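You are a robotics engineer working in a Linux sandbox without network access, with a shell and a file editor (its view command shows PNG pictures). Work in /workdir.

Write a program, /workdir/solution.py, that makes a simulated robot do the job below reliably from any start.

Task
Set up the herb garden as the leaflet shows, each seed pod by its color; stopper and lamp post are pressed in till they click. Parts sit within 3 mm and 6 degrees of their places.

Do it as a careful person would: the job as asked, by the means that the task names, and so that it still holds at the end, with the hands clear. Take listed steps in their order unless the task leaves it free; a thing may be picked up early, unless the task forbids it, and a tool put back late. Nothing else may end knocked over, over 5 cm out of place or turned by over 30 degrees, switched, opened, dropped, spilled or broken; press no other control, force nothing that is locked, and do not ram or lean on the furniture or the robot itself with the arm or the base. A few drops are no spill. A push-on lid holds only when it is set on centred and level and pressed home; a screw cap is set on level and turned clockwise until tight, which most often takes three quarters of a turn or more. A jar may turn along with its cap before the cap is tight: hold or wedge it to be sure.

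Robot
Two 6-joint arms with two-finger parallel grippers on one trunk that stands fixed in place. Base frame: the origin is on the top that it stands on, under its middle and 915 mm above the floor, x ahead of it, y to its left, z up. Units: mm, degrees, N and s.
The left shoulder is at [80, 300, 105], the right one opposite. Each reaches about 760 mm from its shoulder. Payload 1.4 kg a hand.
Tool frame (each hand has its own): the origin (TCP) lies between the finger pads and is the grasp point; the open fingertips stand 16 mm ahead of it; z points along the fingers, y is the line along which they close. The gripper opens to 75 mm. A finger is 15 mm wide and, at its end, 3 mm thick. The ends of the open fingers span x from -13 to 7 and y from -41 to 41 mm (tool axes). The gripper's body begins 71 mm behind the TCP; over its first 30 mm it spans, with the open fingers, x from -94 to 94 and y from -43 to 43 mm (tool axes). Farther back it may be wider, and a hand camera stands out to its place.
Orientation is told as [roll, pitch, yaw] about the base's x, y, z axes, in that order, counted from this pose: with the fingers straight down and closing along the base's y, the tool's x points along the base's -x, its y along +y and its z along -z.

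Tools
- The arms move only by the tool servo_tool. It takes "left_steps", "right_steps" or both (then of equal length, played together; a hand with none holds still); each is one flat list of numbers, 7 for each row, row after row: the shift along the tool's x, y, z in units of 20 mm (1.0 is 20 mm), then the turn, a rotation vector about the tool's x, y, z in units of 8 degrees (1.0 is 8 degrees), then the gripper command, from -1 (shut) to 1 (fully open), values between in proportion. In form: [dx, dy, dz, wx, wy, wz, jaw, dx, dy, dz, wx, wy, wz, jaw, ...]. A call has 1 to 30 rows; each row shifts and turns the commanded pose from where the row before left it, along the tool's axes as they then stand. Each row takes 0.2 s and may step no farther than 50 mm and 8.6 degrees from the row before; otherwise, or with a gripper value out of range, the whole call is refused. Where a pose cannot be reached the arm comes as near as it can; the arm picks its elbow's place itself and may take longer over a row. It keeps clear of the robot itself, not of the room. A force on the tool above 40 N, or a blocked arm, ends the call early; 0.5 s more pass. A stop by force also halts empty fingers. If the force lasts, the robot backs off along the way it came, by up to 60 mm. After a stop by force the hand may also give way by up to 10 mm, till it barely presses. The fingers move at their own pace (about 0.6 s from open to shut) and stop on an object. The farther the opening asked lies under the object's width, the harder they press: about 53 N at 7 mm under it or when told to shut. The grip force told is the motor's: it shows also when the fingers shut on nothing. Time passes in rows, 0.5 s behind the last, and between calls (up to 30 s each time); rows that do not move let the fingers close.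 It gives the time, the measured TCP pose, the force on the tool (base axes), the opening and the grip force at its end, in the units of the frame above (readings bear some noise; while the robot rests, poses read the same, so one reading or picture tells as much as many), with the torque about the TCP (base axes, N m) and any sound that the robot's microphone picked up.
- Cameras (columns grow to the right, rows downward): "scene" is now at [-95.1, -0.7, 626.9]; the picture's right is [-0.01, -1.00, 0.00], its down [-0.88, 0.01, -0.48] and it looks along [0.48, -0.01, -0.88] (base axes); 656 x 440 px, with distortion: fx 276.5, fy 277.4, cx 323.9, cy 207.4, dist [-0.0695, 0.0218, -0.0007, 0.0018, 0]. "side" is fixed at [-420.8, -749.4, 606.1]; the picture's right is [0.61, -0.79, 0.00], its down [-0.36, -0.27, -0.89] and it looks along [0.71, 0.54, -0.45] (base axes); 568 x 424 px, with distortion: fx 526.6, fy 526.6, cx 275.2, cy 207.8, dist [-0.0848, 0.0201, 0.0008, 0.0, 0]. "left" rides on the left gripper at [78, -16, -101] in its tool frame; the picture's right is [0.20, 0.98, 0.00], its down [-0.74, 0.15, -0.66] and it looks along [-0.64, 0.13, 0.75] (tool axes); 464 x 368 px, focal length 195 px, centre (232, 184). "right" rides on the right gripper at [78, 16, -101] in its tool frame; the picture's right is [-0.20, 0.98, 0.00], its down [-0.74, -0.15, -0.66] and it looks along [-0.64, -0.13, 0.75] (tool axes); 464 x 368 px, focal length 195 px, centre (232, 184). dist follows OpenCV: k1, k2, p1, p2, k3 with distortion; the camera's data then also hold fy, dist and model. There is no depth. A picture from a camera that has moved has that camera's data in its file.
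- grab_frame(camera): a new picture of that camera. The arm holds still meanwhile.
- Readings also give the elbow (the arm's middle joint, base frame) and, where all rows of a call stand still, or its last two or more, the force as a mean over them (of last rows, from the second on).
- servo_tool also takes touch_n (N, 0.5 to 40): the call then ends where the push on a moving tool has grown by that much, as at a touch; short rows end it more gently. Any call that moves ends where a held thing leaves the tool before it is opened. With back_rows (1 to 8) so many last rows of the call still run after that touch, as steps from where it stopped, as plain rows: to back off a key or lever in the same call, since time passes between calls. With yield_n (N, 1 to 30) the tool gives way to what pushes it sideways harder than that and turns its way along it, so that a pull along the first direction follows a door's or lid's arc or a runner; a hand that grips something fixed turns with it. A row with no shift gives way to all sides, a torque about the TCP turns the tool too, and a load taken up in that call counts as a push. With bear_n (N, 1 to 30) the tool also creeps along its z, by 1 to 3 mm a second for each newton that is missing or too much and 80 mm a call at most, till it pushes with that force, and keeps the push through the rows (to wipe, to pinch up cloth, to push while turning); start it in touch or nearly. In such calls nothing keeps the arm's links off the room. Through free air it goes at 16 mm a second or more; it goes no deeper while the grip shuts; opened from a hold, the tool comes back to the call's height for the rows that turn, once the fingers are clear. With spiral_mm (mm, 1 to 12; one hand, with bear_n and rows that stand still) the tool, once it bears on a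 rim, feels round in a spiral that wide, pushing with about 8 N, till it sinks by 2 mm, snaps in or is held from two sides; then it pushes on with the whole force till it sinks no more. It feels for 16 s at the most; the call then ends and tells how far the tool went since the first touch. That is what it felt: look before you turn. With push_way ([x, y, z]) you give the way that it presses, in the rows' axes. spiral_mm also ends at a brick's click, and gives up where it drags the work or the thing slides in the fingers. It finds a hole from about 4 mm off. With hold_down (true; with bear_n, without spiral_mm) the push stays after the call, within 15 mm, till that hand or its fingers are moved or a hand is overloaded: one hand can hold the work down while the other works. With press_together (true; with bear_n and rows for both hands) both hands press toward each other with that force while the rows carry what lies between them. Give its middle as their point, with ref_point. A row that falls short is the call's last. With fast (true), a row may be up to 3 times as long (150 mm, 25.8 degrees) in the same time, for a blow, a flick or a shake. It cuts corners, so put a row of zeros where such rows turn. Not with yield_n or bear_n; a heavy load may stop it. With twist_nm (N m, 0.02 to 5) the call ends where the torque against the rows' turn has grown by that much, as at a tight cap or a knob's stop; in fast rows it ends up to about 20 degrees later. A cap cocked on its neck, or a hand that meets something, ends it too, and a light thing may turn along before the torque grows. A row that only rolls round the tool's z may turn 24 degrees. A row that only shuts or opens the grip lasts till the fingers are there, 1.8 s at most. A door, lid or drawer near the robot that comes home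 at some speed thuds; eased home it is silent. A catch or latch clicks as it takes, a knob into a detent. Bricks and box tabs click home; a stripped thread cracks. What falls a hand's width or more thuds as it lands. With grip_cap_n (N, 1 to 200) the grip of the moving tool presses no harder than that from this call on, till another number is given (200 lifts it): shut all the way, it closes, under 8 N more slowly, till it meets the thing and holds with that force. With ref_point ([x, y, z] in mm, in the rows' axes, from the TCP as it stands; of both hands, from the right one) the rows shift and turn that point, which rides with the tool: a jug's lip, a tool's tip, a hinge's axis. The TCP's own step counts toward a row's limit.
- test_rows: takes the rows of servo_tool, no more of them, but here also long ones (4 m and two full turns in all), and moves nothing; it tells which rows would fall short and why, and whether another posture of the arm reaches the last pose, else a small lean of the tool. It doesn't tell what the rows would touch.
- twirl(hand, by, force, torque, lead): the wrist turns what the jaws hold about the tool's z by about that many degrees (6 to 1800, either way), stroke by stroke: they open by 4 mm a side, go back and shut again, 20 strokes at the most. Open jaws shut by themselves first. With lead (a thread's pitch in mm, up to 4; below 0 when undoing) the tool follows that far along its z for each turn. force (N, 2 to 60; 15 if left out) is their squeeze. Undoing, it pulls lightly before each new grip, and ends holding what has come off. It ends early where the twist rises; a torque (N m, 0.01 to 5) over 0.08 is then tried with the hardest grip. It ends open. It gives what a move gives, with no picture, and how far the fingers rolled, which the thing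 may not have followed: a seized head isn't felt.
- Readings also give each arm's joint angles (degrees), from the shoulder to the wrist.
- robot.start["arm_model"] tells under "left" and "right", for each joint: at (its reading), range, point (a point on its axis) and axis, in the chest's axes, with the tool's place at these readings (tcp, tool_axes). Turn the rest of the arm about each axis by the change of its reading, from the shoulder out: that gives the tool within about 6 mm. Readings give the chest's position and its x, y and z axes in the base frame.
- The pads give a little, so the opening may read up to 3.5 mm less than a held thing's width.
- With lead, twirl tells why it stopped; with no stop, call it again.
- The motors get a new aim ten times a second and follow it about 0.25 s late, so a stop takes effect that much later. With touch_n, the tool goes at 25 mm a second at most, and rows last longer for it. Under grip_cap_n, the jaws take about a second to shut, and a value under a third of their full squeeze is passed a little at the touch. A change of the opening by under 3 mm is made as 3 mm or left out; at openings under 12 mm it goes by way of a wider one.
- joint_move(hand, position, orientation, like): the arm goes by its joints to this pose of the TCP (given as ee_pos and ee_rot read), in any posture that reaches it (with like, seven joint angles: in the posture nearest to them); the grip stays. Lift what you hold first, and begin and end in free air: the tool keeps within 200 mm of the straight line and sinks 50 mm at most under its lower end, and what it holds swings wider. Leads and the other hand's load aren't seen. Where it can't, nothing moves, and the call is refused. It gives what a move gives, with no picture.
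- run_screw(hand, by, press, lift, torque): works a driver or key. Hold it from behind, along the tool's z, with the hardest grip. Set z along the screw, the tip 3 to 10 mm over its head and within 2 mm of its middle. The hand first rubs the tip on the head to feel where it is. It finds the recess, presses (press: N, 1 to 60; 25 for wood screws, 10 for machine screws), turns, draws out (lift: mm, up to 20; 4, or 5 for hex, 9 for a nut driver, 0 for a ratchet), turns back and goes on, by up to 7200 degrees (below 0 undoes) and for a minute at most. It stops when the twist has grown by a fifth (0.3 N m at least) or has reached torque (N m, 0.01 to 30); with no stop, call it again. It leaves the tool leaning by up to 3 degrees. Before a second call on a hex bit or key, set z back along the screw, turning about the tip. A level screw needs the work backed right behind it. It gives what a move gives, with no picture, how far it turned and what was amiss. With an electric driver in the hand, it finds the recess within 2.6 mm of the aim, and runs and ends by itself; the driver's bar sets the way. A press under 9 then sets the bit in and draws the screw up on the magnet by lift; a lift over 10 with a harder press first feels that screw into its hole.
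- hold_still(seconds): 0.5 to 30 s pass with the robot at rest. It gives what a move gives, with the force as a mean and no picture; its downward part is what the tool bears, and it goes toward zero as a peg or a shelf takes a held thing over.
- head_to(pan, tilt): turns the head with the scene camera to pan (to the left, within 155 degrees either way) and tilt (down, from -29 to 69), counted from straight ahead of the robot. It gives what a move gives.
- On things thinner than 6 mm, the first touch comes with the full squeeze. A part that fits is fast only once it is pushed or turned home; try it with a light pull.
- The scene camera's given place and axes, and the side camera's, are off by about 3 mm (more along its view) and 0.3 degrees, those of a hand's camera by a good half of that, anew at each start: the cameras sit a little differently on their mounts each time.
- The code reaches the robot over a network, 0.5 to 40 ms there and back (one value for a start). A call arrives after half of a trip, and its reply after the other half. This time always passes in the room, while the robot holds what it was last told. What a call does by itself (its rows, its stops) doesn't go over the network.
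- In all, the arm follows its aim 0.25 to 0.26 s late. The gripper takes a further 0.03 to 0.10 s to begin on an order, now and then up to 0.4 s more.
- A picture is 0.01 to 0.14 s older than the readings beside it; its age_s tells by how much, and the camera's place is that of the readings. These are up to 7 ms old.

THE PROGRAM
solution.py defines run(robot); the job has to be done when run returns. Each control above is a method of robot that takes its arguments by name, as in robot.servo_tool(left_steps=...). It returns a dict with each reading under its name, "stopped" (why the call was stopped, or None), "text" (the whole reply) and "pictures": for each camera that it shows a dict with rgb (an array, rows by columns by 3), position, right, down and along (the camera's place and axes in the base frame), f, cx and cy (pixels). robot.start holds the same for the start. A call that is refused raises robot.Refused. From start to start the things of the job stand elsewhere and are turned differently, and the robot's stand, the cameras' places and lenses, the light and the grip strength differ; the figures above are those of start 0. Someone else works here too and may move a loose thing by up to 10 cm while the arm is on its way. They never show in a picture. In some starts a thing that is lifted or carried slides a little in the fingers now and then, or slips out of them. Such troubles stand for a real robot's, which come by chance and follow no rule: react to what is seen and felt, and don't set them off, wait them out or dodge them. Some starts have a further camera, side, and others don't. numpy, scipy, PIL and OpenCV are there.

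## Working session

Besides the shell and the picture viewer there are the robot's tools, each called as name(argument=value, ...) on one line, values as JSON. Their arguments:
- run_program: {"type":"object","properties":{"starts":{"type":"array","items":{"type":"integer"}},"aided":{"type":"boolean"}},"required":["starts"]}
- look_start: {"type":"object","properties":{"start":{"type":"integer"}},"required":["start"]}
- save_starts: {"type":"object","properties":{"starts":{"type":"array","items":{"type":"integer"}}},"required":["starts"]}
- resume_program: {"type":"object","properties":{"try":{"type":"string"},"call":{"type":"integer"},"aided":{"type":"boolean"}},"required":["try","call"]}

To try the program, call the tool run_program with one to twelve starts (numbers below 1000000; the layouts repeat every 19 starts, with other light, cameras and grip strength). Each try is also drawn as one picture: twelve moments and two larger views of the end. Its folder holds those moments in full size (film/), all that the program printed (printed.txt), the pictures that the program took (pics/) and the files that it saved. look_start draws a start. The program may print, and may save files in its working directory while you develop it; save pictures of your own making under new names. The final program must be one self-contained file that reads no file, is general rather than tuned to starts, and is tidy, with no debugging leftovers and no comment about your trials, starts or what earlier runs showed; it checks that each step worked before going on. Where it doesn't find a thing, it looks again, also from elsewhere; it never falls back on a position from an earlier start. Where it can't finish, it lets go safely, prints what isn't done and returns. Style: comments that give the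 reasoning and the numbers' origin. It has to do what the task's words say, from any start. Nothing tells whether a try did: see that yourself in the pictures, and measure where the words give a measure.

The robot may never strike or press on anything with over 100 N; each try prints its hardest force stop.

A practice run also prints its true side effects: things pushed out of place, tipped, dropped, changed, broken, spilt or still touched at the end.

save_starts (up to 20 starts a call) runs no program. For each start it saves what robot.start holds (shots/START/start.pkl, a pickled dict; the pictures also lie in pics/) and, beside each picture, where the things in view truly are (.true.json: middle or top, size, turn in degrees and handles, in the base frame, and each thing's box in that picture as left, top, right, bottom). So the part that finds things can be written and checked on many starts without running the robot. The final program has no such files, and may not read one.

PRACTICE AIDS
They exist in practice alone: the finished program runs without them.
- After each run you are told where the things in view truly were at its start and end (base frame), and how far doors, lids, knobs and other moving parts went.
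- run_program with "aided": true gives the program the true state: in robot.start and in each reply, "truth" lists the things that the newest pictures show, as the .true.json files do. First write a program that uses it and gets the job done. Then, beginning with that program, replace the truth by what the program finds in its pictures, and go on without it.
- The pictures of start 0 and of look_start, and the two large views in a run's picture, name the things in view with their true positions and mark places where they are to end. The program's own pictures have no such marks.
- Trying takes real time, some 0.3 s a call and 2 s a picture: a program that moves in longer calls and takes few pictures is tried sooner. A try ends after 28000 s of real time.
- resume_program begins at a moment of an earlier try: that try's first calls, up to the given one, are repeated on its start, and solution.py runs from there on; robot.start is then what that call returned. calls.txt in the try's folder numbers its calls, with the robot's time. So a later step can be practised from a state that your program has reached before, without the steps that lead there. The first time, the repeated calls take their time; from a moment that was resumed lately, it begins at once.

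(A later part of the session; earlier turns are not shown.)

```bash
cd /workdir && cat src/g_job.py
```

```text
# ------------------------------------------------------------------- the job

class Step(NamedTuple):
    """How one part is put in."""
    part: str
    side: str              # the hand on whose side it is laid out
    base: str              # the thing that takes it
    seat: tuple            # where its foot comes to rest in that thing
    entry: float           # how far above the seat it meets the rim
    hold: tuple            # where it is gripped: x, y, the fingertips' height, the top
    width: float           # between the fingers
    lean: float            # the hand's lean that suits it
    squeeze: float
    tilt: tuple = (0, 0)   # about its x and y, to dip a corner into the rim
    slide: tuple = (0, 0, 0, 0)  # that corner's way to the walls: from, height, push outward and down
    gap: float = 6         # between a finger and the part, before and after the grip
    play: float = 0        # how much farther back it may be gripped
    click: bool = False
    watched: bool = False  # the holding hand cannot see the fit, so the other one comes to look


BACK_FIRST = 'purple', 'blue', 'green', 'red', 'yellow'
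STEPS = [
    Step('pump', 'left', 'tank', (CRADLE_X, 0, TANK_FLOOR), 6.3, (-2, 0, 16, 33.6), 39.5, 22, 40, (-3, -3.5), (3, 0, -1, 2)),
    Step('deck', 'left', 'tank', (0, 0, 66.7), 9.3, (9, 0, 7, 23), 11, 15, 50, (2, 3.2), (-3, 4, 1.3, 0), play=24),
    Step('dipstick', 'left', 'deck', (*DIPSTICK_HOLE, DECK_TOP - 50), 50, (0, 0, 54, 66), 16, 15, 30),
    Step('stopper', 'left', 'deck', (*STOPPER_HOLE, DECK_TOP - 6.3), 6.3, (0, 0, 14, 23), 16, 12, 50, click=True),
    *(Step(colour + ' pod', 'right', 'deck', (*POD_HOLES[colour], DECK_TOP - POD_RING), POD_RING,
           (0, 0, 36, POD_TOP), 38, 18, 15) for colour in BACK_FIRST),
    *(Step('dome', 'right', colour + ' pod', (0, 0, POD_FLOOR), POD_TOP - POD_FLOOR, (0, 0, 9, 20), 30, 18, 8)
      for colour in BACK_FIRST),
    Step('post', 'left', 'tank', (SOCKET_X, 0, 35), 40.5, (0, 0, 112, 140), 24, 30, 50, (-5, -9), (3, 0, -1, 2), 14,
         click=True, watched=True),
    Step('hood', 'right', 'post', (-SLEEVE_X, 0, POST_TOP - 30), 30, (48, 0, 14, 26.3), 30, 42, 50, (-4, -8), (-3, 0, .8, 1.5), 14,
         watched=True)]
TURN = Step('tank', 'left', 'tank', (0, 0, 0), 0, (0, 110.6, 54, TANK_TOP), 9, 18, 50, gap=12)


class Errand:
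    """Takes one part to its seat."""

    def __init__(self, gardener, step):
        self.gardener, self.step, self.side, self.world = gardener, step, step.side, gardener.world
        self.arm, self.base = gardener.arms[step.side], self.world[step.base]
        parts = [thing for thing in self.world.things if thing.name == step.part and thing not in gardener.done]
        self.part = max(parts, key=lambda thing: (thing.parent is self.base, thing.located, thing.place[1]))
        self.nose = flat(SLEEVE_X if step.part == 'hood' else 0)  # the middle of the end that goes in
        self.clear = max(block.top for block in self.part.blocks) - step.hold[2] + 15  # lifts the fingers off it
        self.opening = step.width + 2 * step.gap
        self.eyes = [self.side]
        self.grip = self.spin = self.home = None

    @property
    def hand(self):
        return self.gardener.hand(self.side)

    @property
    def seat(self):
        return self.base.pose @ flat(*self.step.seat)

    @property
    def offset(self):
        """The part's pose against its seat, taken at its nose."""
        self.world.follow_arms()
        seat = self.seat @ flat(yaw=yaw_of(inv(self.seat) @ self.part.pose) * self.part.round)
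        return six(inv(seat @ self.nose) @ self.part.pose @ self.nose)

    def glide(self, *goals, step, push=None):
        self.gardener.glide(self.side, goals, step, push)

    def look(self, *things):
        """Looks with the hand and any other eye. Returns whether one confirms these things."""
        confirmed, slack = False, self.part.slack
        for eye in self.eyes:
            confirmed |= self.gardener.look(eye).confirms(*things)
            self.part.slack = None  # the next eye sees the same moment
        self.part.slack = slack
        return confirmed

    def grip_at(self, lean, back):
        """The hand's pose in the part's frame, with the middle of what the pads cover on the hold."""
        x, y, tip, top = self.step.hold
        sine, cosine = np.sin(np.radians(lean)), np.cos(np.radians(lean))
        pad = -1, 0, (8 * sine + 16 * cosine - (top - tip) / 2) / cosine
        return hand_pose((x + back, y, (tip + top) / 2), 0, lean) @ inv(frame(pad))

    def plan(self):
        """Chooses the grip, and the turn at the seat, that suit the arm at both ends of the way."""
        step, part, gardener = self.step, self.part, self.gardener
        turns = np.arange(-90, 91, 15) if part.round else [0]
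        holds = np.array(list(itertools.product(np.arange(-12, 19, 3), np.arange(0, step.play + 1, 8))))
        grips = np.array([[flat(yaw=turn) @ self.grip_at(step.lean + lean, back) for turn in turns] for lean, back in holds])
        points = gardener.body(self.side, self.opening)[::2]
        costs = []
        for pose, above, apart in ((part.pose, raised(part.pose, 30), [part]),
                                   (self.seat, self.lined_up(min(step.entry, 40) + 10, 0, 0), [part, self.base] if step.base != 'tank' else [part])):
            strain = gardener.strain(self.side, np.array([pose @ grips, above @ grips])).max(0)
            costs.append(strain + (7 - gardener.clearance(pose @ grips, points, apart)).clip(0) ** 2 / 2)
        # The fingers' broad bases stand out forward, toward whatever stands behind the trays.
        reach = at(part.pose @ grips, points)
        costs[0] += ((reach[..., 0] - BACK).clip(0) * (reach[..., 2] < 200)).max(-1) / 4 + abs(holds).sum(1)[:, None] / 5
        costs = costs[0][:, :, None] + costs[1][:, None]
        if 'pod' in part.name:  # it is not turned, so that its label reads from the front
            costs += 1e3 * (1 - np.eye(len(turns)))
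        hold, start, end = np.unravel_index(costs.argmin(), costs.shape)
        self.grip, self.spin = grips[hold, start], turns[end] - turns[start]
        note('   plan cost %.1f lean %d back %d turn %d spin %d' % (costs.min(), 180 - tilt_of(self.grip), holds[hold, 1], turns[start], self.spin))

    def approach(self):
        """Goes over the part, and follows it if it has been moved."""
        part, gardener = self.part, self.gardener
        near = part.place if part.place.any() else self.world['mat' if self.side == 'left' else 'board'].place
        sightings = gardener.sightings(self.side, part, near)
        while True:
            if part.located:
                loose = part.parent is None
                part.slack = (spreads(6, .1, 0, 0 if part.round else 5), np.eye(4)) if loose else None
                self.plan()
                self.arm.set_jaw(self.opening + 12)
                gardener.travel(self.side, raised(part.pose @ self.grip, min(self.clear + 30, 100)))
                self.world.loosen(part, spreads(1.5, .1, 0, 0 if part.round else 1) * loose)
                if self.look(part):
                    self.arm.set_jaw(self.opening)
                    self.glide(raised(part.pose @ self.grip, min(self.clear - 7, 30)), step=5)
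                    if self.look(part):
                        return
                    self.glide(raised(self.hand, self.clear + 15), step=8)
            next(sightings)

    def grasp(self):
        part, world, arm, step = self.part, self.world, self.arm, self.step
        self.approach()
        for _ in range(4):
            if length((self.hand - part.pose @ self.grip)[:3, 3]) > 2:
                self.glide(part.pose @ self.grip, step=3)
        arm.grip(0, grip_cap_n=step.squeeze)
        note('   width', arm.width)
        if abs(arm.width - step.width + 1) > 4:
            raise Trouble('the fingers missed it')
        # The closing fingers centre the part and square it up.
        world.loosen(part, np.array([.4, 2, .1, .3, .3, 0 if part.round else 2]), inv(part.pose) @ flat(*part.place, yaw_of(self.hand)))
        grip = flat(yaw=(yaw_of(inv(part.pose) @ self.hand) - yaw_of(self.grip)) * part.round) @ self.grip
        world.constrain(part, world.hands[self.side], grip, np.eye(4), np.array([1e3, .3, 1e3, .4, 1e3, .4]))
        part.slack = None
        self.look()

    def lift(self):
        part, world, arm = self.part, self.world, self.arm
        self.home, arm.holding = part.pose, arm.width
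        world.attach(part, world.hands[self.side])
        # Between flat pads a thing can slide two ways and pivot.
        part.slack = np.array([4, .2, 4, .3, 6, .3]), inv(part.local)
        note('   in hand', six(inv(part.local) @ inv(self.grip)))
        self.glide(raised(self.hand, 40), step=4)
        world.loosen(part, spreads(.15, .15, .2, .1))
        self.look()

    def let_go(self):
        self.arm.grip(self.opening)
        self.glide(raised(self.hand, self.clear), step=4)

    def lined_up(self, height, outward, tilt):
        """The part's pose over its seat, shifted and tipped away from the shoulder."""
        away = np.array([1, -SIGN[self.side]])
        aside = frame((*outward * away, height), (*tilt * np.array(self.step.tilt) * (-away[1], away[0]), 0))
        return self.seat @ self.nose @ aside @ inv(self.nose)

    def over(self, height, outward=0, tilt=0):
        """The hand's pose that lines the part up."""
        return self.lined_up(height, outward, tilt) @ flat(yaw=self.spin) @ inv(self.part.local)

    def carry(self):
        """Takes the part over its seat, and follows the tank if that has been moved."""
        gardener, step, tank, other = self.gardener, self.step, self.world['tank'], OTHER[self.side]
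        sightings = gardener.sightings(self.side, tank, tank.place)
        while True:
            hover = self.over(max(step.entry + 25, TANK_TOP + 20 - self.seat[2, 3]), step.slide[0], 1)
            if step.watched:
                hulls = [hull for pose in (hover, self.over(0)) for hull in
                         self.world.robot_hulls(self.side, self.world.joints_for(self.side, pose)[0])]
                gardener.watch(other, raised(self.seat @ self.nose, step.entry)[:3, 3], 160, 0, hulls)
                self.eyes = [other, self.side]
            gardener.travel(self.side, hover)
            self.world.loosen(tank, spreads(1, 0, 0, .3))
            if step.watched:
                self.world.loosen(self.part, np.array([1.5, 0, 1.5, 0, 1, 0]), inv(self.part.local))
            if self.look(*self.world.riders(tank)):
                self.show('hover')
                return
            next(sightings)

    def force(self, outward, down):
        """The wind-up that pushes the part's nose toward the far corner of its seat, and down."""
        way = self.seat[:3, :3] @ (outward, -SIGN[self.side] * outward, -down)
        return self.arm.wind_up((self.part.local @ self.nose)[:3, 3], way)

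    def touched(self):
        """Admits that a touch may have shifted the tank, and the part in the pads."""
        self.world.loosen(self.world['tank'], spreads(1, 0, 0, .4))
        self.world.loosen(self.part, np.array([.2, 0, .2, .3, 1.5, .3]), inv(self.part.local))

    def enter(self):
        """Lowers the part into its rim. Returns whether it went in."""
        over, entry, (short, level, outward, down) = self.over, self.step.entry, self.step.slide
        depth = min(entry, 14) if any(self.step.tilt) else 6
        self.glide(over(entry + level + 10, short, 1), step=3)
        self.look()
        self.show('seen')
        if any(self.step.tilt):
            self.glide(over(entry + level, short, 1), step=1.5, push=0)
            self.show('touch')
            self.glide(over(entry + level - .5, short, 1), step=.2, push=self.force(0, down))
            self.show('down')
            self.glide(over(entry + level - 1, 0, 1), step=.6, push=self.force(outward, down))
            self.show('slid')
            if length(self.offset[:2]) > 10:
                return False
            # It sinks as it is righted, so that the corner cannot jump out again.
            self.glide(over(max(min(self.offset[2], entry) - 7, 0)), step=1, push=self.force(outward / 2, down))
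            self.show('righted')
            if length(self.offset[:2]) > 12:
                return False
        self.glide(over(entry - depth), step=1.5, push=0)
        self.touched()
        self.show('sunk')
        if depth < 14:
            self.look()
        self.show('IN' if self.offset[2] < entry - depth / 2 else 'BLOCKED')
        if self.offset[2] > entry - depth / 2:
            return False
        self.world.constrain(self.part, self.base, self.nose, inv(self.base.pose) @ self.seat @ self.nose, spreads(1.5, 1e3, 1e3, 1e3))
        return True

    def lower(self):
        """Lowers the part a little at a time, so that a jam is met gently and can be rocked free."""
        while self.offset[2] > .5:
            goal = max(self.offset[2] - 10, -2)
            self.glide(self.over(goal), step=2, push=0)
            self.show('down')
            if self.offset[2] > goal + 5:
                self.glide(*(self.over(goal + 2, 0, tilt) for tilt in (-.4, .4, 0)), step=1, push=0)
                self.show('rocked')
            if goal < 0 or self.offset[2] > goal + 6:
                break

    def press(self):
        """Presses the part along its axis, harder each time, till it clicks."""
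        for force in range(6, 42, 5):
            if not self.arm.clicked and length(self.offset[:2]) < 10:
                self.glide(self.hand, step=1, push=self.force(0, force))
                self.show('pressed')
        self.glide(self.hand, step=1, push=0)
        return self.arm.clicked

    def insert(self):
        """Returns whether the part has come home."""
        self.arm.clicked = False
        if not self.enter():
            return False
        self.lower()
        if self.step.click:
            return self.press()
        self.look()
        self.show('seated')
        return self.offset[2] < 4.5

    def back_out(self):
        self.glide(raised(self.hand, max(self.step.entry + 14 - self.offset[2], 0)), step=3, push=0)
        self.touched()

    def settle(self):
        """Notes that the part sits in its seat, with the play that it has there."""
        play = spreads(.5, .3, 1, .5) if self.step.watched else spreads(.5, .3, .2, 0 if self.part.round else .4)
        self.world.put(self.part, self.base, flat(*self.step.seat), play)
        self.part.slack = None

    def release(self):
        """Lets go and checks the part, from elsewhere too if it does not show. A click needs no check."""
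        part, world = self.part, self.world
        world.attach(part, self.base)
        if self.step.click:
            self.settle()
        self.let_go()
        if self.step.click:
            return
        world.loosen(part, spreads(1, 1.5, 1, 0 if part.round else 1))
        part.slack = spreads(3, 3, 4, 0 if part.round else 3), np.eye(4)
        for distance in (130, 180, None):
            seen, offset = self.look(part), self.offset
            self.show('released' if seen else 'UNSEEN')
            # The task allows 3 mm and 6 degrees. The dark pump's place and a clear dome's tilt show less well.
            if seen and offset[2] < 3 and length(offset[:2]) < 6 and (part.name == 'dome' or length(offset[3:]) < 6):
                return self.settle()
            if distance:
                self.gardener.watch(self.side, at(self.seat, self.step.hold[2] * UP), distance, 45)
        raise Trouble('it does not sit right')

    def make_room(self):
        gardener, other = self.gardener, OTHER[self.side]
        if gardener.bearing(other) < -8:
            gardener.travel(other, gardener.around(other, 0, 230))
        if gardener.bearing(self.side) > 90:
            gardener.travel(self.side, gardener.around(self.side, 60, 260))

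    def run(self):
        self.make_room()
        self.grasp()
        self.lift()
        for _ in range(6):
            self.carry()
            if self.insert():
                self.release()
                return self.gardener.done.append(self.part)
            self.back_out()
        raise Trouble('it does not go in')

    def abandon(self):
        """Frees the hand. What it still holds is set down where it came from."""
        part, world = self.part, self.world
        if self.arm.holding:
            self.gardener.travel(self.side, raised(self.home, 35) @ inv(part.local))
            self.look()
            self.glide(self.home @ inv(part.local), step=2)
        if part.parent is world.hands[self.side]:
            world.put(part, None, flat(*part.place[:2], TRAY_TOP, yaw_of(part.pose)), spreads(3, .3, .1, 0 if part.round else 3))
            part.located = bool(self.arm.holding)
        part.slack = None
        self.let_go()


class Turning(Errand):
    """Turns the empty tank on the counter by its left wall, so that both wrists can work high above it."""

    def best_turn(self):
        """The least turn that brings post and hood within easy reach; 30 degrees would be too much."""
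        turns = np.arange(-26, 27, 2)
        costs = abs(turns) / 10
        for side, hand in (('left', hand_pose((SOCKET_X, 0, 235), 0, 33)), ('right', hand_pose((26, 0, 275), 0, 45))):
            costs += self.gardener.strain(side, np.array([self.part.pose @ flat(yaw=turn) @ hand for turn in turns]))
        note('   turn %.0f by %d cost %.1f from %.1f' % (yaw_of(self.part.pose), turns[costs.argmin()], costs.min(), costs[13]))
        return turns[costs.argmin()]

    def run(self):
        if abs(self.best_turn()) < 3:
            return
        self.make_room()
        self.grasp()
        tank, grip = self.part.pose, inv(self.part.pose) @ self.hand
        self.glide(*(tank @ flat(yaw=turn) @ grip for turn in np.linspace(0, self.best_turn(), 6)[1:]), step=3)
        turned = flat(*tank[:2, 3], 0, yaw_of(self.hand @ inv(grip)))
        self.world.put(self.part, None, turned, spreads(4, .1, .1, 3))
        self.let_go()
        if not self.look(self.part):
            next(self.gardener.sightings(self.side, self.part, tank[:3, 3]))
        self.show('turned')


def persist(errand):
    """Makes errands and runs them till one works."""
    for _ in range(3):
        attempt = errand()
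        try:
            return attempt.run()
        except Trouble as trouble:
            print('Trouble with the %s: %s' % (attempt.step.part, trouble))
            note('!! TROUBLE', trouble)
            attempt.abandon()
    raise Trouble('three attempts failed')


def work(gardener):
    for step in STEPS[len(gardener.done):]:
        checkpoint(gardener)
        note('==', step.part, step.base)
        if step.part == 'deck':  # the last chance to take the tank by its wall
            persist(functools.partial(Turning, gardener, TURN))
        persist(functools.partial(Errand, gardener, step))


def run(robot):
    gardener = Gardener(robot)
    try:
        gardener.survey()
        work(gardener)
    except Trouble as trouble:
        print('Stopped, as %s. Not done: %s.' % (trouble, ', '.join(step.part for step in STEPS[len(gardener.done):])))
    for side in SIGN:
        gardener.park(side)
```

```bash
cd /workdir && cat src/a_geometry.py src/b_shapes.py src/c_view.py
```

```text
"""Sets up the herb garden: pump, deck, dipstick, stopper, pods, domes, post, hood.

The arms' readings are millimetres and degrees off, and the fits are about a
millimetre, so the cameras do the measuring. Every thing is a few simple blocks
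whose outlines are fitted to the edges in the pictures. One Kalman filter keeps
the poses of all things, hands and cameras, so that a held part is known relative
to its seat. Each part is then looked at, gripped, lined up over its seat, lowered
by feel, let go and looked at again.

Units are mm, degrees and N. Poses are 4 x 4 matrices. A thing's own frame has its
origin in the middle of its foot, x toward its back, y to its left and z up.
"""
import functools
import itertools
from typing import NamedTuple

import cv2
import numpy as np
from scipy.spatial import ConvexHull
from scipy.spatial.transform import Rotation

UP = np.array([0., 0., 1.])
HAND_DOWN = np.diag([-1., 1., -1., 1.])  # the tool's axes at roll = pitch = yaw = 0
SIGN, OTHER = {'left': 1, 'right': -1}, {'left': 'right', 'right': 'left'}
inv = np.linalg.inv


# ------------------------------------------------------------------ geometry

def length(v):
    return np.linalg.norm(v, axis=-1)


def unit(v):
    return v / np.maximum(length(v), 1e-9)[..., None]


def frame(place=(0, 0, 0), turn=(0, 0, 0)):
    """The pose at a place, turned by a rotation vector."""
    pose = np.eye(4)
    pose[:3, :3] = cv2.Rodrigues(np.radians(np.array(turn, float)))[0]
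    pose[:3, 3] = place
    return pose


def flat(x=0, y=0, z=0, yaw=0):
    return frame((x, y, z), (0, 0, yaw))


def from_axes(place, axes):
    """The pose with these three axes, which may be rounded."""
    u, _, vt = np.linalg.svd(np.transpose(axes))
    pose = frame(place)
    pose[:3, :3] = u @ vt
    return pose


def six(pose):
    """Place and rotation vector of a pose, or of each of a stack of poses."""
    turn = Rotation.from_matrix(pose[..., :3, :3]).as_rotvec(degrees=True)
    return np.concatenate([pose[..., :3, 3], turn], -1)


def nudge(step):
    """The inverse of six()."""
    return frame(step[:3], step[3:])


def at(pose, points):
    """Points of a frame, told in the frame that its pose is given in."""
    points = np.asarray(points, float)
    moved = points @ np.swapaxes(pose[..., :3, :3], -1, -2)
    return moved + (pose[..., None, :3, 3] if points.ndim > 1 else pose[..., :3, 3])


def skew(v):
    return np.array([[0, -v[2], v[1]], [v[2], 0, -v[0]], [-v[1], v[0], 0]])


def adjoint(pose):
    """Turns a small step of a frame into the same motion told in the outer frame."""
    turn = pose[:3, :3]
    return np.block([[turn, np.radians(skew(pose[:3, 3]) @ turn)], [0 * turn, turn]])


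def yaw_of(pose):
    return np.degrees(np.arctan2(pose[1, 0], pose[0, 0]))


def tilt_of(pose):
    return np.degrees(np.arccos(np.clip(pose[2, 2], -1, 1)))


def wrap(angle, period=360):
    return (angle + period / 2) % period - period / 2


def raised(pose, height):
    return flat(z=height) @ pose


def hand_pose(place, yaw, lean):
    """A hand that heads along yaw, its fingers leaning forward from straight down."""
    return flat(*place, yaw) @ frame(turn=(0, -lean, 0)) @ HAND_DOWN


# -------------------------------------------------------------------- shapes

class Block:
    """An upright block with rounded corners, or a hole of that shape.

    half: half its size along x and y. edges: which outlines show in pictures, of
    t(op), b(ottom) and s(ides); a capital adds those within the silhouette. taper: how
    much narrower its foot is. tone: its colour. shade: 1 if it is always lighter than
    what lies beside it, -1 if darker.
    """

    def __init__(self, half, heights, middle=(0, 0), radius=0, bevel=0, taper=0, edges='tbs',
                 hole=False, solid=True, tone=None, shade=0):
        self.half, self.middle = np.array(half, float), np.array([*middle, 0.])
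        self.bottom, self.top = heights
        self.radius, self.bevel, self.taper, self.edges = radius, bevel, taper, edges
        self.hole, self.solid, self.tone, self.shade = hole, solid and not hole, tone, shade
        self.core = np.array([*self.half - radius, 0])
        self.slope = taper / (self.top - self.bottom)
        self.spacing = np.clip(self.half.sum() / 14, 2, 8)
        # Points and outward normals round the block: a side and a corner at a time.
        points, normals = [], []
        for quarter, corner in enumerate(self.core * [(1, 1, 0), (-1, 1, 0), (-1, -1, 0), (1, -1, 0)]):
            out, along = flat(yaw=90 * quarter)[:3, :2].T
            for share in self.shares(2 * abs(self.core @ along)):
                points.append(corner + radius * out - along * share * 2 * abs(self.core @ along))
                normals.append(out)
            for share in self.shares(radius * np.pi / 2):
                normals.append(flat(yaw=90 * (quarter + share))[:3, 0])
                points.append(corner + radius * normals[-1])
        self.rim, self.normals = np.array(points) + self.middle, np.array(normals)
        # Bounding planes (normal, offset), to tell what the block hides.
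        around = np.array([flat(yaw=yaw)[:3, 0] for yaw in np.arange(0, 360, 22.5 if radius > 4 else 90)])
        offsets = around @ self.middle + abs(around) @ self.core + radius - self.slope * self.top
        self.planes = np.vstack([np.c_[around - self.slope * UP, offsets],
                                 [*UP, self.top], [*-UP, -self.bottom]])

    def shares(self, span):
        count = int(span / self.spacing + .5)
        return (np.arange(count) + .5) / max(count, 1)

    def outline(self, eye):
        """Points of the edges that face an eye: place, direction, outward normal, shade."""
        found = [(np.zeros((0, 3)),) * 3 + (np.zeros(0),)]
        side = unit(self.normals - self.slope * UP) * (-1 if self.hole else 1)
        along = np.cross(UP, self.normals)
        for key, height, cap, inset in (('t', self.top, UP, 0), ('b', self.bottom, -UP, self.taper)):
            if key in self.edges.lower():
                points = self.rim - inset * self.normals + height * UP
                sight = unit(eye - points)
                cap_shows, side_shows = sight @ cap > 0, (sight * side).sum(1) > 0
                crease = cap_shows & side_shows
                out = unit(np.cross(along, sight))
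                out *= np.sign((out * (cap + side)).sum(1))[:, None]
                # A bevel draws the outline in from the sharp corner.
                points = points + self.bevel * (np.where(crease[:, None], unit(cap + side), out) - cap - side)
                keep = cap_shows | side_shows if key.upper() in self.edges else cap_shows != side_shows
                found.append((points[keep], along[keep], out[keep], np.where(crease, 0, self.shade)[keep]))
        shares = self.shares(self.top - self.bottom)[:, None] if 's' in self.edges.lower() else []
        for hand in (1, -1) if len(shares) else ():
            # The upright line at which the line of sight grazes the block.
            head = self.middle + self.top * UP
            out = unit(np.cross(UP, eye - head)) * hand
            for _ in range(3):
                corner = head + np.sign(out) * self.core
                sight = (eye - corner) * [1, 1, 0]
                cosine = (self.radius + self.slope * (eye - corner)[2]) / max(length(sight), 1e-6)
                out = unit(cosine * unit(sight) + hand * np.sqrt(max(0, 1 - cosine ** 2)) * np.cross(UP, unit(sight)))
            if abs(cosine) < 1:
                down = (self.bottom - self.top) * UP - self.taper * out
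                found.append((corner + self.radius * out + shares * down, unit(down) + 0 * shares,
                              out + 0 * shares, np.full(len(shares), self.shade)))
        beside = (eye - self.middle) * [1, 1, 0]
        if 'S' in self.edges and (abs(beside[:2]) > self.half + .2 * length(beside)).all():
            corner = self.middle + np.sign(beside) * (self.core + .7 * self.radius) + self.top * UP
            found.append((corner + shares * (self.bottom - self.top) * UP, UP + 0 * shares,
                          unit(np.cross(UP, beside)) + 0 * shares, np.zeros(len(shares))))
        return [np.concatenate(column) for column in zip(*found)]

    def holds(self, other):
        return self.distance(other.middle + UP * (other.bottom + other.top) / 2) < 0

    def distance(self, points):
        """How far points lie outside the block (below zero: inside)."""
        past = abs(points - self.middle) - self.core
        aside = length(np.maximum(past[..., :2], 0)) + np.minimum(past[..., :2].max(-1), 0) - self.radius
        above = np.maximum(points[..., 2] - self.top, self.bottom - points[..., 2])
        return np.hypot(np.maximum(aside, 0), np.maximum(above, 0)) + np.minimum(np.maximum(aside, above), 0)


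def disc(radius, heights, middle=(0, 0), **look):
    return Block((radius, radius), heights, middle, radius, **look)


def behind(planes, eye, points, depth):
    """Which points an eye sees only through more than this depth of a convex body."""
    rays = points - eye
    rate = rays @ planes[:, :3].T
    cross = (planes[:, 3] - planes[:, :3] @ eye) / np.where(abs(rate) < 1e-9, 1e-9, rate)
    enter = np.where(rate < 0, cross, 0).max(1).clip(0)
    leave = np.where(rate >= 0, cross, 1).min(1).clip(max=1)
    return (leave - enter) * length(rays) > depth


# The kit's sizes were measured by fitting these outlines to close-up pictures from
# many sides. The leaflet gives the order of the steps and each pod's hole.
BACK = 440  # the leaflet and the kitchen's other things stand behind this x
TRAY_TOP = 9  # of the mat and the board that the parts are laid out on
TANK_FLOOR, TANK_TOP, CRADLE_X, SOCKET_X = 8, 76, 30, 82.3
DECK_TOP, POD_RING, POD_FLOOR, POD_TOP, POST_TOP = 5, 33.2, 40, 47, 190
SLEEVE_X = 104.8
POD_HOLES = {'green': (-30, 70), 'red': (-30, 0), 'yellow': (-30, -70),
             'purple': (26, 45), 'blue': (26, -45)}
STOPPER_HOLE, DIPSTICK_HOLE = (44, 88), (44, -88)
STANDS = {'dipstick': (78, 40), 'post': (78.2, 110.2)}  # sleeves on the mat that hold these upright

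SHAPES = {
    'tank': [
        Block((69.5, 115), (0, TANK_TOP), radius=4, bevel=1, edges='ts', solid=False, tone='white'),
        Block((66.6, 112.1), (TANK_FLOOR, TANK_TOP), bevel=1, edges='t', hole=True),
        Block((19.8, 24), (TANK_FLOOR, 13.2), (CRADLE_X, 0), edges='tb', solid=False, shade=-1),
        Block((16.7, 20.9), (TANK_FLOOR, 13.2), (CRADLE_X, 0), edges='tb', hole=True),
        Block((11.8, 17.1), (0, 75.4), (SOCKET_X, 0), edges='ts', solid=False),
        Block((7.5, 12.5), (20, 75.4), (SOCKET_X, 0), edges='T', hole=True, shade=1),
        *(Block((1.5, 115), (0, TANK_TOP), (x, 0), edges='') for x in (68, -68)),
        *(Block((69.5, 1.5), (0, TANK_TOP), (0, y), edges='') for y in (113.5, -113.5))],
    'mat': [
        Block((110, 140), (0, 8.3), radius=15, edges='tb', solid=False, tone='mat'),
        disc(10.9, (TRAY_TOP, 27.2), STANDS['dipstick']),
        Block((12.5, 17.4), (TRAY_TOP, 33.5), STANDS['post'])],
    'board': [Block((135, 150), (0, 7.2), radius=15, edges='tb', solid=False, tone='wood')],
    'pump': [
        Block((16.7, 19.7), (0, 33.6), radius=2.6, bevel=2.6, tone='black', shade=-1),
        disc(5, (33.6, 46), bevel=1.8, tone='blue')],
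    'deck': [
        Block((65, 110), (0, DECK_TOP), edges='tb', tone='slate'),
        *(disc(15.3, (0, DECK_TOP), place, edges='Tb', hole=True, tone='slate') for place in POD_HOLES.values()),
        disc(10.7, (0, DECK_TOP), STOPPER_HOLE, edges='tb', hole=True),
        disc(5.3, (0, DECK_TOP), DIPSTICK_HOLE, edges='tb', hole=True),
        Block((24.1, 4.4), (DECK_TOP, 23), (25.7, 0), radius=1.5, bevel=1.5, edges='ts')],
    'dipstick': [
        disc(8, (50, 66), bevel=1, tone='orange'),
        disc(4.3, (0, 50), edges='s', tone='white')],
    'stopper': [
        disc(13, (6.3, 10), bevel=.3, edges='tb', tone='teal'),
        disc(7.9, (10, 23), bevel=1, edges='ts'),
        disc(8.9, (0, 6.3), bevel=1, edges='bs')],
    'post': [Block((7, 12), (0, POST_TOP), radius=1, bevel=1, edges='tbS')],
    'hood': [
        Block((37.6, 100), (0, 11), (37.6, 0), radius=20, bevel=1.6, edges='tb', tone='white'),
        Block((40.5, 15), (11, 26.3), (52.2, 0), radius=1.5, bevel=1.5, edges='ts'),
        Block((12, 17.3), (0, 34), (SLEEVE_X, 0))],
    'dome': [
        disc(15, (0, 28.3), bevel=10, edges='t', tone='glass'),
        disc(15, (0, 18), edges='bs', tone='glass')],
    **{colour + ' pod': [
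        disc(19.1, (POD_RING, 46.6), bevel=.3, tone=colour),
        disc(15.4, (POD_FLOOR, 44.8), edges='T', hole=True),
        disc(14.1, (0, POD_RING), bevel=.5, taper=2, edges='bs', tone='black', shade=-1)]
       for colour in POD_HOLES}}


def hand_hulls(opening, side):
    """Corners of the two fingers, the gripper's body and its camera, in the tool frame.

    The finger's wedge was measured in pictures of one hand taken by the other.
    """
    finger = np.array([(7, 0, 16), (-3, 0, 16), (7, 3, 16), (-3, 3, 16), (7, 0, -70), (7, 26, -62),
                       (7, 26, -70), (-98, 0, -47), (-98, 0, -65), (-98, 26, -55)]) + (0, opening / 2, 0)
    body = np.array(list(itertools.product((-98, 7), (-48, 48), (-62, -170))))
    camera = np.array(list(itertools.product((7, 100), (-25, 25), (-88, -125))))
    return [finger, finger * (1, -1, 1), body, camera + (0, -16 if side == 'left' else 16, 0)]


# ------------------------------------------------------------------ pictures

# Colours in View.image's channels, less the counter's colour, which takes out the
# exposure and the colour cast. They are medians over pictures under many lights.
TONES = {'white': (0, -.09, -.14), 'black': (-1.2, -.05, -.12), 'slate': (-.6, -.06, -.12),
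         'steel': (-.2, -.02, -.1), 'glass': (-.2, -.02, -.1), 'mat': (-.3, -.19, -.03),
         'wood': (-.32, .22, .32), 'teal': (-.63, -.73, -.49), 'orange': (-.36, .35, .38),
         'green': (-.76, -.5, .13), 'red': (-.95, .87, .36), 'yellow': (-.33, .12, .65),
         'purple': (-.74, .33, -.33), 'blue': (-.7, -.36, -.51)}


def blurred(image, sigma):
    return cv2.GaussianBlur(image, (0, 0), sigma)


class View:
    """A picture, prepared for finding edges and colours. Points are in the camera's frame."""

    def __init__(self, picture):
        self.told = from_axes(picture['position'], [picture['right'], picture['down'], picture['along']])
        self.focal = np.array([picture['f'], picture.get('fy', picture['f'])])
        self.centre = np.array([picture['cx'], picture['cy']]) - .5
        self.dist = picture.get('dist')
        self.rgb = picture['rgb']
        self.size = np.array(self.rgb.shape[1::-1])
        # Logarithms make an edge equally strong in sun and shade. The three channels
        # are lightness, red against green, and yellow against blue.
        logs = np.log(blurred(self.rgb.astype(np.float32), .6) + 25)
        self.image = logs @ np.array([[.3, 1, .4], [.5, -1, .4], [.2, 0, -.8]], np.float32)
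        self.counter = None  # the counter's colour, once it has been read off
        self.maps = {}
        self.fits = {}  # for each fitted thing: how clearly its edges show, and how many points

    def score(self, *things):
        """By how much things fit better than by chance, which favours short outlines."""
        fits = np.array([self.fits[thing] for thing in things if thing in self.fits]).reshape(-1, 2)
        count = max(fits[:, 1].sum(), 1)
        return fits.prod(1).sum() / count - .2 - .7 / np.sqrt(count)

    def confirms(self, *things):
        return self.score(*things) > 0

    def pixels(self, points):
        x, y = (points[..., i] / np.maximum(points[..., 2], 1) for i in (0, 1))
        if self.dist is not None:
            k1, k2, p1, p2, _ = self.dist
            r2 = np.minimum(x * x + y * y, 4)
            gain = 1 + k1 * r2 + k2 * r2 * r2
            x, y = (x * gain + 2 * p1 * x * y + p2 * (r2 + 2 * x * x),
                    y * gain + 2 * p2 * x * y + p1 * (r2 + 2 * y * y))
        return np.stack([x, y], -1) * self.focal + self.centre

    def shows(self, points):
        pixels = self.pixels(points)
        return ((pixels > 4) & (pixels < self.size - 5)).all(-1) & (points[..., 2] > 20)

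    def lookup(self, pixels):
        """Row and column of the nearest pixels, to index a map with."""
        index = np.clip(pixels + .5, 0, self.size - 1).astype(int)
        return index[..., 1], index[..., 0]

    def edge_map(self, blur):
        """How clearly an edge faces each of eight ways at each pixel; 0 on speckle."""
        if blur not in self.maps:
            image = blurred(self.image, blur / 2)
            dx, dy = (cv2.Sobel(image, -1, *way) * max(1, blur / 2) / 8 for way in ((1, 0), (0, 1)))
            rise = np.array([length(dx * np.cos(a) + dy * np.sin(a)) for a in np.arange(8) * np.pi / 8], np.float32)
            rise -= np.roll(rise, 4, 0)
            self.maps[blur] = np.array([blurred(layer / (abs(layer) + .04), blur * .7) for layer in rise])
        return self.maps[blur]

    def tone_map(self, tone):
        """How well each pixel has a colour, from 0 to 1. Strong colours vary more."""
        if tone not in self.maps:
            mean = np.array(TONES[tone])
            spread = np.array([.35, 0, 0]) + np.array([0, 1, 1]) * (.07 + .25 * length(mean[1:]))
            self.maps[tone] = np.exp(-length((self.image - self.counter - mean) / spread) ** 2 / 2)
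        return self.maps[tone]

    def edginess(self, outline, pixels, blur):
        """How clearly an edge runs along an outline at each of these pixels."""
        way = np.round(np.arctan2(outline.normals[:, 1], outline.normals[:, 0]) * 8 / np.pi).astype(int) % 8
        return self.edge_map(blur)[(way, *self.lookup(pixels))]

    def likeness(self, outline, pixels, blur):
        """How much the picture looks like an outline at these pixels, in edges and colour."""
        score = self.edginess(outline, pixels, blur)
        for tone in set(outline.tones) - {''}:
            own = outline.tones == tone
            step = (1 + blur) * outline.normals[own]
            inside, outside = (self.tone_map(tone)[self.lookup(pixels[..., own, :] + way * step)] for way in (-1, 1))
            score[..., own] = score[..., own] * (.4 + .6 * inside) + .5 * (inside - outside) + .3 * (inside - .5)
        return score

    def crossings(self, outline, reach):
        """Offsets and strengths of the edges that cross the normals of an outline."""
        offsets = np.arange(-reach - 1, reach + 1.01, .5)
        normals, profile = outline.normals[:, None], 0
        for aside in (-1.2, 0, 1.2):
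            grid = outline.pixels[:, None] + offsets[:, None] * normals + aside * normals[..., ::-1] * (1, -1)
            profile += cv2.remap(self.image, grid.astype(np.float32), None, cv2.INTER_CUBIC,
                                 borderMode=cv2.BORDER_REPLICATE) / 3
        change = profile[:, 2:] - profile[:, :-2]
        rise = length(change) * (change[..., 0] * outline.shades[:, None] <= 0)
        before, here, after = rise[:, :-2], rise[:, 1:-1], rise[:, 2:]
        peak = (here > before) & (here >= after) & (here > .015)
        # A parabola through three samples places the peak between them.
        places = offsets[2:-2] + (before - after) / 4 / np.where(peak, before - 2 * here + after, -1)
        return places, np.where(peak, here / (here + .05), 0)


class Outline:
    """The edges of a shape that a camera can see, at a pose in the camera's frame."""

    def __init__(self, view, blocks, pose, screens=()):
        eye = inv(pose)[:3, 3]
        columns = []
        for block in blocks:
            points, along, out, shades = block.outline(eye)
            keep = np.ones(len(points), bool)
            for other in blocks:
                if other.solid and other is not block and not (block.hole and other.holds(block)):
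                    keep &= ~behind(other.planes, eye, points, 1.5 + 2 * other.bevel)
            extra = np.full(len(points), block.spacing), np.full(len(points), block.tone or '', 'U8')
            columns.append([column[keep] for column in (points, along, out, shades, *extra)])
        self.view = view
        self.points, self.along, self.out, self.shades, self.spacings, self.tones = map(np.concatenate, zip(*columns))
        self.place(pose)
        self.whole = self.weights.sum()
        if screens:
            self.keep(in_sight(view, screens, at(pose, self.points)))
            self.place(pose)

    def keep(self, chosen):
        for name in ('points', 'along', 'out', 'shades', 'spacings', 'tones'):
            setattr(self, name, getattr(self, name)[chosen])

    def place(self, pose):
        """Projects the points, and notes how their pixels move with a step of the pose."""
        seen = at(pose, self.points)
        self.pixels = self.view.pixels(seen)
        shift = np.stack([(self.view.pixels(seen + .1 * axis) - self.pixels) / .1 for axis in pose[:3, :3].T], -1)
        self.motion = np.concatenate([shift, np.radians(np.cross(self.points[:, None], shift))], -1)
        along, out = ((shift @ way[..., None])[..., 0] for way in (self.along, self.out))
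        across = unit(along)[:, ::-1] * (1, -1)
        self.normals = across * np.sign((across * out).sum(1))[:, None]
        # Points less than 3 pixels apart tell much the same, so they share one weight.
        self.weights = np.minimum(length(along) * self.spacings / 3, 1)


def in_sight(view, screens, points):
    """Which points are in the picture and not hidden. A screen is (planes, depth)."""
    clear = view.shows(points)
    for planes, depth in screens:
        clear[clear] = ~behind(planes, np.zeros(3), points[clear], depth)
    return clear
```

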